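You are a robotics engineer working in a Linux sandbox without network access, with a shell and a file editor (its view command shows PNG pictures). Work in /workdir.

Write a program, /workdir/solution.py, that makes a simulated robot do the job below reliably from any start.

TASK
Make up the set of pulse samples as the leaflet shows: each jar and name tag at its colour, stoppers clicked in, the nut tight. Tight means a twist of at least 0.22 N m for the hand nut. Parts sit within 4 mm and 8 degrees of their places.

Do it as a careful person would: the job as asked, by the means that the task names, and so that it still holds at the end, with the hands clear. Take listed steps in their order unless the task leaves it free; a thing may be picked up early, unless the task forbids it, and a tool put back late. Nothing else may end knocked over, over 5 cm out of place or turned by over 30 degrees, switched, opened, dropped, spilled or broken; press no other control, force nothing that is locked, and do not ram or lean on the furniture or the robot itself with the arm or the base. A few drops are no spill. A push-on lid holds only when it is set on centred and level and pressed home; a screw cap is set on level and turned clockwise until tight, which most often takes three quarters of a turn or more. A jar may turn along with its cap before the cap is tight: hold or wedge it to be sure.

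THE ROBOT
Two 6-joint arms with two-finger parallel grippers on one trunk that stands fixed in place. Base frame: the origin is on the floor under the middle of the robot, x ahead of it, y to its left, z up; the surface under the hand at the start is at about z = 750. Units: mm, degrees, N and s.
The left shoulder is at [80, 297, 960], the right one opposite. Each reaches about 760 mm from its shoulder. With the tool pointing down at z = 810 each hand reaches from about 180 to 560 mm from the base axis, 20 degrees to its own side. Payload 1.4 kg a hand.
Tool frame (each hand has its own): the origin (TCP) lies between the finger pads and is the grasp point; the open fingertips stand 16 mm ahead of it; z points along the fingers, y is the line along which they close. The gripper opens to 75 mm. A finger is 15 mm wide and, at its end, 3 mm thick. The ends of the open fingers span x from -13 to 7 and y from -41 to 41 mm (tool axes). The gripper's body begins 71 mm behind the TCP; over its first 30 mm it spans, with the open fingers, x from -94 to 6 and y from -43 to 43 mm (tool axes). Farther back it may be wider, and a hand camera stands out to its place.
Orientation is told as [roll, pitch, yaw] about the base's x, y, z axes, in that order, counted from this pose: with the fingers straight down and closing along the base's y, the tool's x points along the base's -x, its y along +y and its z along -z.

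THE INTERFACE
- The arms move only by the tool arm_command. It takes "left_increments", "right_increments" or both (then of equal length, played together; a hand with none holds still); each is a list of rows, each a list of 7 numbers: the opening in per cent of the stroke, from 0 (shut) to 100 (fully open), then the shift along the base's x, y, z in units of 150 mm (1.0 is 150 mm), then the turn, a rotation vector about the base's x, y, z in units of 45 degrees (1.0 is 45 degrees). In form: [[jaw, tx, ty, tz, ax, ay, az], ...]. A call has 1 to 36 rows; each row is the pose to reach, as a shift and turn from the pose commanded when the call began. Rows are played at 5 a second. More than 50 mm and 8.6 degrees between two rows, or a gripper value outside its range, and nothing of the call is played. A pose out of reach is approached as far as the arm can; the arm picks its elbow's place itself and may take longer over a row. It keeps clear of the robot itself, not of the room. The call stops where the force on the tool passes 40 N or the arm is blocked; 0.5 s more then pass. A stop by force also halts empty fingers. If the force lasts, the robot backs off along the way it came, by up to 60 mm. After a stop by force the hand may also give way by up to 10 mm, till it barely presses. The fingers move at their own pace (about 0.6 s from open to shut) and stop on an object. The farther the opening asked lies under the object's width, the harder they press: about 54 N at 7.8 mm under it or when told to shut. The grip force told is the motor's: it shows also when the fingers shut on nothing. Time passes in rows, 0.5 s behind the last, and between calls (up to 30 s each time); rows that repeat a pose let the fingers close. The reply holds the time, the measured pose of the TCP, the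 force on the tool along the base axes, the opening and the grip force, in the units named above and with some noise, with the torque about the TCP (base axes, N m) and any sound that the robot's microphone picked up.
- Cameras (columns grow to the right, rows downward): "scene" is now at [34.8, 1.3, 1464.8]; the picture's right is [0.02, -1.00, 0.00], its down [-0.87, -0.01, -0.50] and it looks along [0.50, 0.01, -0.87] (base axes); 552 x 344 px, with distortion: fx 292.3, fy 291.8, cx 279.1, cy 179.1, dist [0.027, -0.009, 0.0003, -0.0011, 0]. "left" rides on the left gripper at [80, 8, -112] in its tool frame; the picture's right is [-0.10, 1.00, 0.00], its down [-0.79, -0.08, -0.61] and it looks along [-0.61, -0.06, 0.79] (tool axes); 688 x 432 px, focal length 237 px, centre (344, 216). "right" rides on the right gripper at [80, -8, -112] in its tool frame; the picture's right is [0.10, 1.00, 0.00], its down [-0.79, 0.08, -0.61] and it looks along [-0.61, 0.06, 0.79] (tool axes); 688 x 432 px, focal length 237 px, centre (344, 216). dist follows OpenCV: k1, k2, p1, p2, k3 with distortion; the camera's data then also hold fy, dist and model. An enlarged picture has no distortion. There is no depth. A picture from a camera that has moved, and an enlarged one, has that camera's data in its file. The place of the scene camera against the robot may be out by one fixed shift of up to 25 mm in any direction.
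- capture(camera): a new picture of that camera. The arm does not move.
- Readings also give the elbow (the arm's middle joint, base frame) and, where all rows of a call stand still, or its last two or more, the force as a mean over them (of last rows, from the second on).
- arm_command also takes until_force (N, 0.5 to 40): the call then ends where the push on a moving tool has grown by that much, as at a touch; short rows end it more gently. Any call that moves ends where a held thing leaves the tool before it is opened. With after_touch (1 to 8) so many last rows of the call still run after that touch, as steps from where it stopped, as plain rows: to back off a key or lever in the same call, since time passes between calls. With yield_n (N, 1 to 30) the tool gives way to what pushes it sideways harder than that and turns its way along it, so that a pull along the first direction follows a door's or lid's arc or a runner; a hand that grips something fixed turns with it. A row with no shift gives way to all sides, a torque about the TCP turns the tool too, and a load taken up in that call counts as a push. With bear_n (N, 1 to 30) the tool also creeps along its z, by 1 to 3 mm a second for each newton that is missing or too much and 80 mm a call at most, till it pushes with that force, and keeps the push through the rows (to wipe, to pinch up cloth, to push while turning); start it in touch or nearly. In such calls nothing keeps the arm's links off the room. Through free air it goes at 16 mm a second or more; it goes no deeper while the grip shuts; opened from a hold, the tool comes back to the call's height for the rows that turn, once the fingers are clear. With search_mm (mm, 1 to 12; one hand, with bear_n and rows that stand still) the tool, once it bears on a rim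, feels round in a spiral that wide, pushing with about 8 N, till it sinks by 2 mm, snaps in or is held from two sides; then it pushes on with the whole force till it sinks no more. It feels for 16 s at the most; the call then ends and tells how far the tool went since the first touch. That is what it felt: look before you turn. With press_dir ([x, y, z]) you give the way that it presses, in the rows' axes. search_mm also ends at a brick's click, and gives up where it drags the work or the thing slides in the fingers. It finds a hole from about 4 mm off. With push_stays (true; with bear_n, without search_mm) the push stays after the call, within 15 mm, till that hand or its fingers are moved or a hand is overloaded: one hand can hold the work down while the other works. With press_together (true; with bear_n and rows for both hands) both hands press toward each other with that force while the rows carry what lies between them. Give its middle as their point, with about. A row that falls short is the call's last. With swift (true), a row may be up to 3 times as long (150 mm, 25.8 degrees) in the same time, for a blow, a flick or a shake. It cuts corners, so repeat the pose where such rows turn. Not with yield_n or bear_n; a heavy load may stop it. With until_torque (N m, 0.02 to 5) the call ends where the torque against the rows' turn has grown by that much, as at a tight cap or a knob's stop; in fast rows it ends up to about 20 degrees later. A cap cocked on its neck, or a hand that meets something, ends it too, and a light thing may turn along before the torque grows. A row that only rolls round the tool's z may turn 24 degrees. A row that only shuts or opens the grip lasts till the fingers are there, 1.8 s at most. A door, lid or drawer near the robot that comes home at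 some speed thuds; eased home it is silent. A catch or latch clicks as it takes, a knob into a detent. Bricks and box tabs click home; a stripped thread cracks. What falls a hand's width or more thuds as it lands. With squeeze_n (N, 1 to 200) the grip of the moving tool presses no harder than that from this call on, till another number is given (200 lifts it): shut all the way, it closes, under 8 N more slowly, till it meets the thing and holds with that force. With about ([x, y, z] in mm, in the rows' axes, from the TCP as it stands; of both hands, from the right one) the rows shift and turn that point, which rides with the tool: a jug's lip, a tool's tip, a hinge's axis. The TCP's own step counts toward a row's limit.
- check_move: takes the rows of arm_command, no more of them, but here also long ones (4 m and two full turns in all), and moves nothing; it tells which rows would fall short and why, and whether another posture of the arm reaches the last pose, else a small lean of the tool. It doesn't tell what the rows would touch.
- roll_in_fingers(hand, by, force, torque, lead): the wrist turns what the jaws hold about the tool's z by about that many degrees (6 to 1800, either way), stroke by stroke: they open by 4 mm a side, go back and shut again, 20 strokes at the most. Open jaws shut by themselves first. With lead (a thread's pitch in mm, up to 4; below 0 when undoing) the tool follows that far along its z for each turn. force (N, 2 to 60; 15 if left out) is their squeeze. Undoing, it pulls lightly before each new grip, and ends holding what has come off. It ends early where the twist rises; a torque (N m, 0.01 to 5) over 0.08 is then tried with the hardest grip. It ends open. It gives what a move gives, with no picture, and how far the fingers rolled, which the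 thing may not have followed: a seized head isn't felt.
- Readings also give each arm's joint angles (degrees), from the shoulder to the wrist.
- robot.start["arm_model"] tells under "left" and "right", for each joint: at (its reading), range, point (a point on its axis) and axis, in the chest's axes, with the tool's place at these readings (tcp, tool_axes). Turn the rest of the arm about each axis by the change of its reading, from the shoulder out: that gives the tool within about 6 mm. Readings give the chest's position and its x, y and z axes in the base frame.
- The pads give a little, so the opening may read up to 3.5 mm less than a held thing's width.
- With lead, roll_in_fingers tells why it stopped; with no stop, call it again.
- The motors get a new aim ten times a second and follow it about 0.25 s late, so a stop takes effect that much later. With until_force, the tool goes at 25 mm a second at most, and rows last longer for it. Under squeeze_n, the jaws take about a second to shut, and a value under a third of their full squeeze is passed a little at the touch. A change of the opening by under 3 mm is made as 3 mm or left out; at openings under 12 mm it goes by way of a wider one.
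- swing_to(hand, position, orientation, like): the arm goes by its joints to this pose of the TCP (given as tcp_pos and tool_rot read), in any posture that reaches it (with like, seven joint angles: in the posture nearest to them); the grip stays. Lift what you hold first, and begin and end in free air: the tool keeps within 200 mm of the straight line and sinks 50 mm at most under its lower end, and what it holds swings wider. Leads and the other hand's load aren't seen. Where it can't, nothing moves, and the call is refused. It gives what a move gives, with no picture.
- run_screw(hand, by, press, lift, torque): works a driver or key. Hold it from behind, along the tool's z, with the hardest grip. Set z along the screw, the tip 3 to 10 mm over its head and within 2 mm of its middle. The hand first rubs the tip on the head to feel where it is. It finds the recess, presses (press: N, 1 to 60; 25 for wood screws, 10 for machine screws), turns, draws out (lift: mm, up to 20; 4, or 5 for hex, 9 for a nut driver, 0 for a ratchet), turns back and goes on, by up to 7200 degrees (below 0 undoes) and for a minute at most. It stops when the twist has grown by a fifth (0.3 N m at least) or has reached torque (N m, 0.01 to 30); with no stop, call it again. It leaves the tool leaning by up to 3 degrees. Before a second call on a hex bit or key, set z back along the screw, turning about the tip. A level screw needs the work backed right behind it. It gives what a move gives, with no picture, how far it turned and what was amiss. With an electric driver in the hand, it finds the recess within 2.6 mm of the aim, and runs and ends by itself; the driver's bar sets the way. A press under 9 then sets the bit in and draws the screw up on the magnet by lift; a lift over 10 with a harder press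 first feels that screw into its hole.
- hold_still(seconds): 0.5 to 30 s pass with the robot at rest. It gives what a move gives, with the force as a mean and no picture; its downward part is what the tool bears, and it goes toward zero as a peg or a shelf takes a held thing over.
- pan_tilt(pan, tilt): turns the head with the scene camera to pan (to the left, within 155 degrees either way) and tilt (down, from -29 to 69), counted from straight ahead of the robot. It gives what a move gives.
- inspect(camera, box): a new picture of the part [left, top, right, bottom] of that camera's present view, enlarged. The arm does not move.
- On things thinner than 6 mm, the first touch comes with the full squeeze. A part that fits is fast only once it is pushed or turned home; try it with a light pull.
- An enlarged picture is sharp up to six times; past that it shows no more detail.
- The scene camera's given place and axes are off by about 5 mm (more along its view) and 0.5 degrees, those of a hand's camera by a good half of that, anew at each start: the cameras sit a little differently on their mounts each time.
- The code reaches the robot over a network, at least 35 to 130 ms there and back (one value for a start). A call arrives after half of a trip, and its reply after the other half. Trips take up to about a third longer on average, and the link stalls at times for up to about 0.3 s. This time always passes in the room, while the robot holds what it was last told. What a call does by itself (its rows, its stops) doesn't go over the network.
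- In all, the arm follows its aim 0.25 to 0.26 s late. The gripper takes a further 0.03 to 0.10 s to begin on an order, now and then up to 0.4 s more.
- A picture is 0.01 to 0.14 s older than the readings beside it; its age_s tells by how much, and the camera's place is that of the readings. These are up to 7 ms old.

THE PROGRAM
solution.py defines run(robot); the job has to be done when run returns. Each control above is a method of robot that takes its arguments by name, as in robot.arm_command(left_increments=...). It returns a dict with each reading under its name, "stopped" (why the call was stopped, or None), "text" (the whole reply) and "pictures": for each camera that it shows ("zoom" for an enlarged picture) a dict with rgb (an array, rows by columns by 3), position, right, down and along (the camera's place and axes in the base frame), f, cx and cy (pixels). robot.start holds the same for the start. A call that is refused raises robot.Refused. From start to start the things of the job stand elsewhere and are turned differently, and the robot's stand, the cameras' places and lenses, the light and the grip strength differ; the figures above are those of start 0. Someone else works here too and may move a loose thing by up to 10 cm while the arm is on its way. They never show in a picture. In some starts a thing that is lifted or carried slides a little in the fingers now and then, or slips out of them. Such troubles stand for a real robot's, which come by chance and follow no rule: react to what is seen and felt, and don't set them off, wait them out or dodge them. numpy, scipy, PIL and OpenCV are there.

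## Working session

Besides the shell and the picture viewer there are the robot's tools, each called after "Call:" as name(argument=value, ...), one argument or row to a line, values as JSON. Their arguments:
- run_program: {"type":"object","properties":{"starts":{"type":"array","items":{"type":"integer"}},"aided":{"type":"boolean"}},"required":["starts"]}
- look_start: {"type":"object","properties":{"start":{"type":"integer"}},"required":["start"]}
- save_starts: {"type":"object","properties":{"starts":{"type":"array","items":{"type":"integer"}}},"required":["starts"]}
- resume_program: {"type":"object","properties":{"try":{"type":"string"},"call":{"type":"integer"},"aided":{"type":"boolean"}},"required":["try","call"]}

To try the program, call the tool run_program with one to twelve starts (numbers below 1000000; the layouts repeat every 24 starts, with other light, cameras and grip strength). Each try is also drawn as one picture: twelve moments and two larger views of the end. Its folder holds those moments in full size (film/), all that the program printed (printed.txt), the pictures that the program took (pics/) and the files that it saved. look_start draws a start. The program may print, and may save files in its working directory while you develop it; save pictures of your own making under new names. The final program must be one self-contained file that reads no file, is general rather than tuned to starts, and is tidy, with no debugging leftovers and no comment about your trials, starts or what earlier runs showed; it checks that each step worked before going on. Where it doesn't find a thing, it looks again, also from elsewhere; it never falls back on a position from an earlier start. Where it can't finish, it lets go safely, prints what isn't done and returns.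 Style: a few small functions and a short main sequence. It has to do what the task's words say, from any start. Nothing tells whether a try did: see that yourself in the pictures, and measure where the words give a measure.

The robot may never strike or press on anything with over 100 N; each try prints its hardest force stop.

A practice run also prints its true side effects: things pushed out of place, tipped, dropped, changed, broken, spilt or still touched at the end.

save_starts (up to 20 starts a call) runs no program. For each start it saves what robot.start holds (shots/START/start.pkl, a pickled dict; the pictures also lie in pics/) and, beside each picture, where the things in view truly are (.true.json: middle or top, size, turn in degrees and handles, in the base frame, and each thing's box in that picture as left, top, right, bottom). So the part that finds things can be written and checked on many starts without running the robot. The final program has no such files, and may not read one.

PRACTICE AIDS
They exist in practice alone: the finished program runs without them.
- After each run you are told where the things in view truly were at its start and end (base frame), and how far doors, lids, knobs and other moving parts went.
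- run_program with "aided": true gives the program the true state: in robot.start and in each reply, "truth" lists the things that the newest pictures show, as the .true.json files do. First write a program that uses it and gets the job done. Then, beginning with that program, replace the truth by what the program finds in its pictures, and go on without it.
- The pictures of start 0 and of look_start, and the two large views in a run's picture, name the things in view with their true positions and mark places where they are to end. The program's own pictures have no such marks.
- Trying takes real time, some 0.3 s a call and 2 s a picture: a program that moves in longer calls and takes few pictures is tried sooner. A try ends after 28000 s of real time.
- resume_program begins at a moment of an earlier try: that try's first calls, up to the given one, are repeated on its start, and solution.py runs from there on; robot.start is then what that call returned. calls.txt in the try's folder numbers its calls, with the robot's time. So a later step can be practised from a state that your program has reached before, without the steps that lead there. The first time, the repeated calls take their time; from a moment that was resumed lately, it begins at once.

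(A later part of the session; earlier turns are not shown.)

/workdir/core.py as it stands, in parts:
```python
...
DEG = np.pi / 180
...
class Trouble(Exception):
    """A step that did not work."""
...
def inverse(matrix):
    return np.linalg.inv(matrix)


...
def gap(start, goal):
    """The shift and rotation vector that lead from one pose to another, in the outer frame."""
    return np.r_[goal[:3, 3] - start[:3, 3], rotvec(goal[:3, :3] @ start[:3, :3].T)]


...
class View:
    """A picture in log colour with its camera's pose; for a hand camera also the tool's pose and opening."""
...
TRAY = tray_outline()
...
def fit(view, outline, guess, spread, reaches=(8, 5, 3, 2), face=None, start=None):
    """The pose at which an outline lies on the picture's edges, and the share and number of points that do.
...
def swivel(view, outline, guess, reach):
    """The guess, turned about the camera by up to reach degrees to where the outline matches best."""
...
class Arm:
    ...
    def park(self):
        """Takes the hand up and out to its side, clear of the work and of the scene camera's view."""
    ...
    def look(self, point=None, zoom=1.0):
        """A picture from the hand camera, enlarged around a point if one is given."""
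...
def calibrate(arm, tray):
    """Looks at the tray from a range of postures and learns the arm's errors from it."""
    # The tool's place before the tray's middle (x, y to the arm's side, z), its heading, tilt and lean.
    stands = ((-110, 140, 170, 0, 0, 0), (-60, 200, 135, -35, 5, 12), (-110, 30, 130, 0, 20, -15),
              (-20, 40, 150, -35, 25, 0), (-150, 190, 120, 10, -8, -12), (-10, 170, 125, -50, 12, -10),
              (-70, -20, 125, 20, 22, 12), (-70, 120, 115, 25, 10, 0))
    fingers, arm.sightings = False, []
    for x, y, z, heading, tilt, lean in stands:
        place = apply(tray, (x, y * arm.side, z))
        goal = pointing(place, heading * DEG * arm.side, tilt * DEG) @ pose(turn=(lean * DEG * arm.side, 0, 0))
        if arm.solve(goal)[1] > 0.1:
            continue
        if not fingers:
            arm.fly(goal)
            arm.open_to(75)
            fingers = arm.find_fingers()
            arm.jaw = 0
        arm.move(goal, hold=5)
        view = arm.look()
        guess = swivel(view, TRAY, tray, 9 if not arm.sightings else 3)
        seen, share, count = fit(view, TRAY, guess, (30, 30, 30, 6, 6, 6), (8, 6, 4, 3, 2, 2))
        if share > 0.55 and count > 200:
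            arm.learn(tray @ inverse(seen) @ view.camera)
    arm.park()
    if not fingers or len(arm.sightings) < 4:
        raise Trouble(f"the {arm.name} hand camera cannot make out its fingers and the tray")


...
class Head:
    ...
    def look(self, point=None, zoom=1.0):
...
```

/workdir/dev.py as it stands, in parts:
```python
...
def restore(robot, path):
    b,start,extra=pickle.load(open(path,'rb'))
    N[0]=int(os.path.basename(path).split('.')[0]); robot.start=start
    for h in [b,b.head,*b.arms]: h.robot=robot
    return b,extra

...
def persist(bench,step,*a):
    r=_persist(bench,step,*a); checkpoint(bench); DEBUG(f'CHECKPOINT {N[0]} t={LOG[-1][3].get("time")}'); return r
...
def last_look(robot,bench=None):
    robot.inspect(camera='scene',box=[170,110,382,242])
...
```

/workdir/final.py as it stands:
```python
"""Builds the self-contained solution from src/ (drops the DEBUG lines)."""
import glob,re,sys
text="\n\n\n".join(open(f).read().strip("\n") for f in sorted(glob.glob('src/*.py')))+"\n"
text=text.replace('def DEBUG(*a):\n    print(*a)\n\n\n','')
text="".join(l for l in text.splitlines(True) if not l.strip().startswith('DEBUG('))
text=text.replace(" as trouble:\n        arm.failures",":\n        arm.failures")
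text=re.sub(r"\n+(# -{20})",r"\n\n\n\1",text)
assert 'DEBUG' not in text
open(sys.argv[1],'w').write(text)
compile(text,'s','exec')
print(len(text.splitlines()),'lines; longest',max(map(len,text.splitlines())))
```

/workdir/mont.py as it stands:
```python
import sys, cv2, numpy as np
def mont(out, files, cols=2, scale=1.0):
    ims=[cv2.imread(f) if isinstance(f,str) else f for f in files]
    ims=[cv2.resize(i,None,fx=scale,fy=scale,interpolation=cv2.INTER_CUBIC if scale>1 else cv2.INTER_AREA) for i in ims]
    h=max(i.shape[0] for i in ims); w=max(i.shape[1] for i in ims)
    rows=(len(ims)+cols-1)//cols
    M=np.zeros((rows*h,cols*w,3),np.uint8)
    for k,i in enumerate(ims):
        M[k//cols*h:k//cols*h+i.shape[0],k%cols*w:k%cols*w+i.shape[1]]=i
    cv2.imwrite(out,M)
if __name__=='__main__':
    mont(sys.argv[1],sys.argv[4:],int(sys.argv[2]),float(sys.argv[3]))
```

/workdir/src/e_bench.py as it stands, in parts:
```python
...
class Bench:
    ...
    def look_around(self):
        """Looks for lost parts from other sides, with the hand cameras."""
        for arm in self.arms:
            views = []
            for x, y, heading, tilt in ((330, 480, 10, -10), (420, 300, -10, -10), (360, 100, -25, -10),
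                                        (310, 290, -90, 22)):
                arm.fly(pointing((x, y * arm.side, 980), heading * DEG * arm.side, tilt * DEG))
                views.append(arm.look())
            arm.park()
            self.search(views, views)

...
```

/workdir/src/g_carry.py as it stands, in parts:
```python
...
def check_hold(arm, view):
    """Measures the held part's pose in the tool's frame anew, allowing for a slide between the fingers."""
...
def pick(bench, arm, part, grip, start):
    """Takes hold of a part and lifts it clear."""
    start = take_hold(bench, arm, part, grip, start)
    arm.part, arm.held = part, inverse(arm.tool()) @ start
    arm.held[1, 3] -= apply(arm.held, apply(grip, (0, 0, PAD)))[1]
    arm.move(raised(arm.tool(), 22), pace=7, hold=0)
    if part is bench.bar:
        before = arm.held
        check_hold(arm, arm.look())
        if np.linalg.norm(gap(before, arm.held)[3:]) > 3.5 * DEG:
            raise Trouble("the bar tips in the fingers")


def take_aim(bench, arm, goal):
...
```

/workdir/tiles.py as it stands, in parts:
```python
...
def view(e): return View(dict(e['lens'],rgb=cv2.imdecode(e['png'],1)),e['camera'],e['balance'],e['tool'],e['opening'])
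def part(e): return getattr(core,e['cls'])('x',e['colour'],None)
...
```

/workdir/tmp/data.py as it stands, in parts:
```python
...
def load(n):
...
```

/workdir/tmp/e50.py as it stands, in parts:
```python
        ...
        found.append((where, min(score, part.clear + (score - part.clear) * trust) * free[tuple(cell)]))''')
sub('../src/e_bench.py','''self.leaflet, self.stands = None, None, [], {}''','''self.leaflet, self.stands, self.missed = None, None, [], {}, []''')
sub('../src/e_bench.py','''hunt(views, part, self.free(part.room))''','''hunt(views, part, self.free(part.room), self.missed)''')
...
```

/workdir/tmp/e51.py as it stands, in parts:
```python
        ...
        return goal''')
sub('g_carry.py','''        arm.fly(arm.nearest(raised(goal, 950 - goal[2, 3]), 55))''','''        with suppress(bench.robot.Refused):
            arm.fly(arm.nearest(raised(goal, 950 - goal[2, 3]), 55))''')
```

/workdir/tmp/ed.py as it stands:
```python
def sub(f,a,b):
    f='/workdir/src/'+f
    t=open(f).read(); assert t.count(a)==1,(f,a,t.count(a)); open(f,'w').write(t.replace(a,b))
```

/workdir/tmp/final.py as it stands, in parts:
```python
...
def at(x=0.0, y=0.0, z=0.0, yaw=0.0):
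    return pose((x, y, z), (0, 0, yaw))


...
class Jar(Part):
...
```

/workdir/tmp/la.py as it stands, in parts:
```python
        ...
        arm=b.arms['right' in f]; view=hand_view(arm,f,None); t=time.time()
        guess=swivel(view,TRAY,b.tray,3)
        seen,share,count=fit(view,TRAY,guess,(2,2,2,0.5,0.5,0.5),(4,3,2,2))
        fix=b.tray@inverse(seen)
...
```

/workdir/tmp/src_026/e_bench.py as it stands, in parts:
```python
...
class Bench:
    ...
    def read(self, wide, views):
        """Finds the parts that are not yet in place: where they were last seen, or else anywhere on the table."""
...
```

```bash
cd /workdir/tmp; python3 - <<'EOF'
from ed import sub
sub('e_bench.py',"(310, 290, -90, 22)):","(305, 265, -90, 22)):")
sub('e_bench.py',"""                views.append(arm.look())
            arm.park()
""","""                view = arm.look()
                seen, share, count = fit(view, TRAY, swivel(view, TRAY, self.tray, 4.5), (2, 2, 2, 0.5, 0.5, 0.5))
                fix = self.tray @ inverse(seen) if share > 0.45 and count > 120 else np.eye(4)
                views.append(View(view.lens, fix @ view.camera, arm.balance, fix @ view.tool, view.opening))
            arm.park()
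""")
sub('e_bench.py','''"""Looks for lost parts from other sides, with the hand cameras."""''','''"""Looks for lost parts from other sides, with the hand cameras, whose poses the tray corrects."""''')
EOF
cd ..; ./build.sh; sed -i 's/swivel(view,TRAY,b.tray,3)/swivel(view,TRAY,b.tray,4.5)/; s/,(4,3,2,2))/)/' tmp/la.py; python3 tmp/la.py
```

```text
053_start269 104 left share 0.91 183 [ 0.6 -0.6 -3.  -0.4 -0.8 -0.1] swivel [ 0.7 -2.6 -1.7] 0.1s
053_start269 106 left share 0.89 326 [ 2.4 -4.4 -0.4 -0.2  0.2 -1.5] swivel [-0.7  0.3 -1.1] 0.1s
053_start269 108 left share 0.86 356 [-3.2 -4.3 -0.  -0.   0.1 -1.8] swivel [-0.1 -0.  -3.1] 0.1s
053_start269 110 left share 0.77 307 [-9.4  1.  -7.   0.6  3.   1.2] swivel [ 1.6  3.5 -0.2] 0.1s
    [218.4  79.6 750. ] 0.6770543
    [203.7  86.7 750. ] 0.6558557
    [201.9  89.9 750. ] 0.6722908
053_start269 114 right share 0.69 233 [ 1.9  1.6 -1.4  0.1 -0.7 -0.3] swivel [-0.1 -1.3  0. ] 0.1s
053_start269 116 right share 0.77 500 [ 2.1  3.2 -0.9  0.3  0.3  1.2] swivel [0.9 0.3 1. ] 0.1s
053_start269 118 right share 0.84 562 [-1.6  4.3  0.7  0.1 -0.   1.7] swivel [0.3 0.1 2.5] 0.1s
053_start269 120 right share 0.71 350 [-3.5 -1.6  1.4 -0.5  2.  -1.9] swivel [-0.1  2.6 -1.5] 0.1s
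052_start270 299 left share 0.54 160 [ 0.4  0.6 -0.5 -0.2 -0.3 -0. ] swivel [ 0.1 -0.7 -0. ] 0.1s
052_start270 301 left share 0.59 38 [ 2.7  0.5 -0.2 -0.9 -3.2 -0.7] swivel [-0.9 -3.2 -0.4] 0.0s
052_start270 303 left share 0.56 155 [-1.3 -1.3 -1.8 -0.3  0.3 -0.8] swivel [-0.5  0.3 -1.2] 0.1s
052_start270 306 right share 0.52 154 [ 0.4  2.1  1.9  0.2  0.2 -0.3] swivel [ 1.   1.2 -1.3] 0.1s
052_start270 308 right share 0.54 320 [ 2.2  1.6 -1.3  0.4  0.6  0.6] swivel [0.5 0.2 0.5] 0.1s
052_start270 310 right share 0.60 434 [ 0.5 -0.3  1.1  0.2  0.5  0.5] swivel [0.4 0.2 0.5] 0.1s
052_start269 430 left share 0.68 155 [ 0.4 -6.4 -1.1 -0.3 -0.8 -0.3] swivel [ 0.2 -2.6 -2.2] 0.1s
052_start269 432 left share 0.22 8 [-0.8  0.4 -0.6 -2.9 -2.2  1.7] swivel [-2.9 -2.2  1.8] 0.0s
052_start269 434 left share 0.63 264 [ -2.3 -11.5  -0.    0.    0.7  -2.2] swivel [-1.5  0.9 -2.9] 0.1s
052_start269 437 right share 0.55 181 [-2.8 -4.7 -7.   0.6 -0.9 -0.3] swivel [-0.1 -0.7  0. ] 0.1s
052_start269 439 right share 0.62 403 [ 0.3 -2.8 -1.7  0.3  0.3  1.3] swivel [-0.6 -0.1  1.5] 0.1s
052_start269 441 right share 0.66 452 [-2.4 -2.8  1.2 -0.   0.4  1.5] swivel [-0.5  0.5  2. ] 0.1s
```

Call:
resume_program(
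  try="052_start269",
  call=78,
)

```text
start 269: the program ran to its end; ended at 199 s after 58 calls; force stops 0; side effects: none; picture: runs/054_start269/film.png
truly, at the start (base frame, mm): black sample jar middle [495.0, 351.0, 781.0], turned -167.0 degrees; black name tag middle [545.0, 19.0, 772.0], turned -87.0 degrees; red sample jar middle [217.0, 179.0, 781.0], turned -129.0 degrees; red name tag middle [559.0, -224.0, 772.0], turned -87.0 degrees; green sample jar middle [494.0, 274.0, 781.0], turned -174.0 degrees; green name tag middle [542.0, 84.0, 772.0], turned -87.0 degrees; yellow sample jar middle [460.0, 473.0, 781.0], turned 62.0 degrees; yellow name tag middle [538.0, 150.0, 772.0], turned -87.0 degrees; white sample jar middle [417.0, 300.0, 781.0], turned -133.0 degrees; white name tag middle [552.0, -92.0, 772.0], turned -87.0 degrees; orange sample jar middle [279.0, 380.0, 781.0], turned -7.0 degrees; orange name tag middle [555.0, -158.0, 772.0], turned -87.0 degrees; keeper bar middle [626.0, -27.0, 769.0], turned -87.0 degrees; small stopper middle [593.0, -309.0, 765.0], turned -139.0 degrees; small stopper middle [429.0, -372.0, 765.0], turned 109.0 degrees; small stopper middle [366.0, -315.0, 765.0], turned 72.0 degrees
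truly, at the end (base frame, mm): black sample jar middle [495.0, 351.0, 781.0], turned -167.0 degrees; black name tag middle [545.0, 19.0, 772.0], turned -87.0 degrees; red sample jar middle [460.0, 96.0, 789.0], turned -161.0 degrees; red name tag middle [559.0, -224.0, 772.0], turned -87.0 degrees; green sample jar middle [494.0, 274.0, 781.0], turned -174.0 degrees; green name tag middle [542.0, 84.0, 772.0], turned -87.0 degrees; yellow sample jar middle [460.0, 473.0, 781.0], turned 62.0 degrees; yellow name tag middle [538.0, 150.0, 772.0], turned -87.0 degrees; white sample jar middle [417.0, 300.0, 781.0], turned -133.0 degrees; white name tag middle [552.0, -92.0, 772.0], turned -87.0 degrees; orange sample jar middle [279.0, 380.0, 781.0], turned -7.0 degrees; orange name tag middle [555.0, -158.0, 772.0], turned -87.0 degrees; keeper bar middle [626.0, -27.0, 769.0], turned -87.0 degrees; small stopper middle [593.0, -309.0, 765.0], turned -139.0 degrees; small stopper middle [429.0, -372.0, 765.0], turned 109.0 degrees; small stopper middle [366.0, -315.0, 765.0], turned 72.0 degrees
real 103s calls 120
```

```bash
cd /workdir; ls runs/052_start270/ck; grep -n "CHECKPOINT\|FAILED\|jar left\|jar right" runs/052_start270/log.txt | head -30; python3 - <<'EOF'
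import pickle,sys
sys.path.insert(0,'/workdir')
LOG,F=pickle.load(open('/workdir/runs/052_start270/log.pkl','rb'))
for k,f,kw,rep in LOG:
    if 222<=k<=250: print(k,f,rep.get('time'),rep.get('left_width'),rep.get('left_tcp_pos'))
EOF
sed -n '225,270p' runs/052_start270/calls.txt | tr '\n' ';'
```

```text
132.pkl
189.pkl
224.pkl
62.pkl
80.pkl
97.pkl
41:CHECKPOINT 62 t=None
42:red jar left tilt 15 [292.01 217.57 750.  ] -> [451.51 145.48 757.5 ]
59:CHECKPOINT 80 t=None
60:white jar left tilt 25 [375.66 316.56 750.  ] -> [452.15 -86.51 757.5 ]
76:CHECKPOINT 97 t=None
77:orange jar left tilt 15 [381.08 493.05 750.  ] -> [330. 148. 750.]
87:orange jar right tilt 15 [331.98 148.95 751.05] -> [ 452.33 -152.51  757.5 ]
103:CHECKPOINT 132 t=None
104:green jar left tilt 15 [453.69 322.12 750.  ] -> [451.69  79.48 757.5 ]
110:FAILED a move of the left arm fell short: stopped in row 6 (left hand): the held thing left the tool; the commanded pose is now the measured one
130:black jar left tilt 15 [523.85 373.95 750.  ] -> [451.26 211.52 757.49]
132:FAILED the black jar is not where it was
152:black jar left tilt 20 [564.34 409.36 750.  ] -> [451.28 211.53 757.49]
169:CHECKPOINT 189 t=None
170:yellow jar left tilt 35 [636.65 481.51 750.  ] -> [298.   0. 750.]
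184:yellow jar left tilt 15 [300.98  -0.62 750.63] -> [451.91 -20.47 757.48]
200:CHECKPOINT 224 t=None
201:fallen green jar left tilt 30 [448.28 393.89 772.5 ] -> [534.  428.  787.4]
212:green jar left tilt 15 [533.28 430.33 747.65] -> [451.64  79.53 757.48]
219:FAILED the green jar is not in the hand
222 arm_command 449.0 59.0 [460.2, -12.3, 805.2]
223 arm_command 451.0 59.0 [457.7, -10.4, 839.9]
224 inspect None None None
225 arm_command 459.7 59.0 [443.5, 353.6, 891.7]
226 arm_command 463.1 59.0 [459.4, 402.0, 822.8]
227 inspect None None None
228 arm_command 464.6 59.0 [459.0, 397.4, 817.7]
229 arm_command 466.8 59.0 [459.8, 397.7, 786.5]
230 inspect None None None
231 arm_command 468.5 44.2 [460.0, 398.1, 786.9]
232 arm_command 469.9 44.2 [459.5, 398.2, 805.4]
233 arm_command 477.8 44.2 [538.1, 426.9, 794.7]
234 inspect None None None
235 arm_command 479.8 44.2 [538.6, 426.4, 787.2]
236 arm_command 481.2 59.3 [539.7, 427.9, 788.9]
237 arm_command 483.2 59.3 [540.9, 428.3, 826.3]
238 inspect None None None
239 arm_command 490.0 59.3 [540.1, 428.0, 838.1]
240 inspect None None None
241 arm_command 492.9 59.3 [543.0, 429.0, 799.6]
242 inspect None None None
243 arm_command 494.6 43.9 [543.0, 429.9, 800.1]
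244 arm_command 496.2 36.0 [542.2, 429.9, 819.0]
245 arm_command 504.1 36.0 [455.2, 85.5, 837.2]
246 arm_command 505.5 36.0 [455.2, 85.5, 837.2]
247 inspect None None None
248 arm_command 507.3 58.8 [455.7, 86.4, 834.2]
249 arm_command 509.3 58.8 [455.1, 88.3, 869.7]
250 arm_command 510.6 58.8 [457.7, 87.5, 916.9]
225 463.1 s arm_command;226 463.2 s inspect;227 464.6 s arm_command;228 466.8 s arm_command;229 466.9 s inspect;230 468.5 s arm_command;231 469.9 s arm_command;232 477.8 s arm_command;233 477.9 s inspect;234 479.8 s arm_command;235 481.2 s arm_command;236 483.2 s arm_command;237 483.3 s inspect;238 490.0 s arm_command;239 490.1 s inspect;240 492.9 s arm_command;241 493.0 s inspect;242 494.6 s arm_command;243 496.2 s arm_command;244 504.1 s arm_command;245 505.5 s arm_command;246 505.6 s inspect;247 507.3 s arm_command;248 509.3 s arm_command;249 510.6 s arm_command;250 512.7 s swing_to;251 512.8 s capture;252 512.9 s inspect;253 513.2 s capture;254 513.3 s inspect;255 513.4 s inspect;256 513.5 s inspect;257 513.6 s inspect;258 513.8 s inspect;259 513.9 s inspect;260 520.2 s swing_to;261 520.4 s capture;262 521.7 s swing_to;263 521.8 s capture;264 523.0 s swing_to;265 523.1 s capture;266 525.3 s swing_to;267 527.2 s swing_to;268 527.4 s capture;269 528.6 s swing_to;270 528.7 s capture;
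```

```bash
cd /workdir/tmp; python3 - <<'EOF'
from ed import sub
sub('g_carry.py',"""    if part is bench.bar:
        before = arm.held
        check_hold(arm, arm.look())
        if np.linalg.norm(gap(before, arm.held)[3:]) > 3.5 * DEG:
            raise Trouble("the bar tips in the fingers")
""","""    before = arm.held
    if part is bench.bar or arm.width < part.width - 5:
        check_hold(arm, arm.look())
    if part is bench.bar and np.linalg.norm(gap(before, arm.held)[3:]) > 3.5 * DEG:
        raise Trouble("the bar tips in the fingers")
""")
EOF
cd ..; ./build.sh; cat > solution.py <<'EOF'
import sys; sys.path.insert(0,'/workdir')
from dev import *
import dev
@guarded
def run(robot):
    b,_=restore(robot,'/workdir/runs/052_start270/ck/224.pkl')
    core.persist(b,fit_next,b.jars)
    for a in b.arms: a.park()
    last_look(robot)
EOF
```

```text
(no output)
```

Call:
resume_program(
  try="052_start270",
  call=223,
)

```text
start 270: the program ran to its end; ended at 534 s after 42 calls; force stops 0; side effects: none; picture: runs/055_start270/film.png
truly, at the start (base frame, mm): black sample jar middle [533.0, 375.0, 781.0], turned -5.0 degrees; black name tag middle [547.0, 91.0, 772.0], turned -93.0 degrees; red sample jar middle [301.0, 219.0, 781.0], turned -96.0 degrees; red name tag middle [556.0, -177.0, 772.0], turned -91.0 degrees; green sample jar middle [463.0, 323.0, 781.0], turned -76.0 degrees; green name tag middle [551.0, 157.0, 772.0], turned -93.0 degrees; yellow sample jar middle [648.0, 483.0, 781.0], turned 111.0 degrees; yellow name tag middle [555.0, 223.0, 772.0], turned -93.0 degrees; white sample jar middle [385.0, 318.0, 781.0], turned -30.0 degrees; white name tag middle [559.0, -45.0, 772.0], turned -91.0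 degrees; orange sample jar middle [391.0, 494.0, 781.0], turned 162.0 degrees; orange name tag middle [557.0, -111.0, 772.0], turned -91.0 degrees; keeper bar middle [645.0, -9.0, 769.0], turned -93.0 degrees; small stopper middle [312.0, -299.0, 765.0], turned -76.0 degrees; small stopper middle [445.0, -523.0, 765.0], turned -112.0 degrees; small stopper middle [554.0, -282.0, 765.0], turned -125.0 degrees
truly, at the end (base frame, mm): black sample jar middle [547.0, 382.0, 781.0], turned -6.0 degrees; black name tag middle [547.0, 91.0, 772.0], turned -93.0 degrees; red sample jar middle [460.0, 146.0, 789.0], turned -68.0 degrees; red name tag middle [556.0, -177.0, 772.0], turned -91.0 degrees; green sample jar middle [461.0, 80.0, 789.0], turned -172.0 degrees; green name tag middle [551.0, 157.0, 772.0], turned -93.0 degrees; yellow sample jar middle [689.0, 518.0, 781.0], turned 121.0 degrees; yellow name tag middle [555.0, 223.0, 772.0], turned -93.0 degrees; white sample jar middle [461.0, -87.0, 789.0], turned -77.0 degrees; white name tag middle [559.0, -45.0, 772.0], turned -91.0 degrees; orange sample jar middle [461.0, -152.0, 789.0], turned 49.0 degrees; orange name tag middle [557.0, -111.0, 772.0], turned -91.0 degrees; keeper bar middle [645.0, -9.0, 769.0], turned -93.0 degrees; small stopper middle [312.0, -299.0, 765.0], turned -76.0 degrees; small stopper middle [445.0, -523.0, 765.0], turned -112.0 degrees; small stopper middle [554.0, -282.0, 765.0], turned -125.0 degrees
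Setback: the fallen green jar is not where it was
real 89s calls 266
```

```bash
cd /workdir; cat > tmp/slide3.py <<'EOF'
import sys; sys.path.insert(0,'/workdir'); sys.path.insert(0,'/workdir/tmp')
from data import *
import types
for run,n in (('052_start269',164),('052_start270',247),('049_start206',88)):
    LOG,F=pickle.load(open(f'/workdir/runs/{run}/log.pkl','rb'))
    f=[f for f in F if f['n']==n][0]
    for k in (1,2):
        lens=dict(f['lens'],rgb=cv2.resize(cv2.imdecode(f['png'],1),None,fx=1/k,fy=1/k,interpolation=cv2.INTER_AREA))
        for key in ('f','fy','cx','cy'):
            if key in lens: lens[key]=lens[key]/k
        view=View(lens,f['camera'],f['balance'],f['tool'],f['opening'])
        held=inverse(f['tool'])@f['guess']
        arm=types.SimpleNamespace(part=Jar('j',f['colour'],at()),held=held,loaded=lambda:True)
        check_hold(arm,view); print(run,k,lens['f'],(inverse(held)@arm.held)[:3,3])
EOF
python3 tmp/slide3.py; python3 final.py solution.py; cp solution.py tmp/final_056.py; python3 -c "import ast;ast.parse(open('solution.py').read())"; wc -l solution.py; awk 'length>120' solution.py | wc -l; grep -c DEBUG solution.py; python3 -m pyflakes solution.py 2>&1 | head
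```

```text
052_start269 1 474.3 [ -2.43  -0.39 -19.39]
052_start269 2 237.15 [ -2.47  -0.44 -19.69]
052_start270 1 474.3 [  2.05   0.06 -16.41]
052_start270 2 237.15 [  1.75   0.1  -16.55]
049_start206 1 474.3 [ -4.65  -1.68 -14.51]
049_start206 2 237.15 [ -4.44  -1.52 -14.41]
1646 lines; longest 120
1646 solution.py
0
0
python3.13: No module named pyflakes
```

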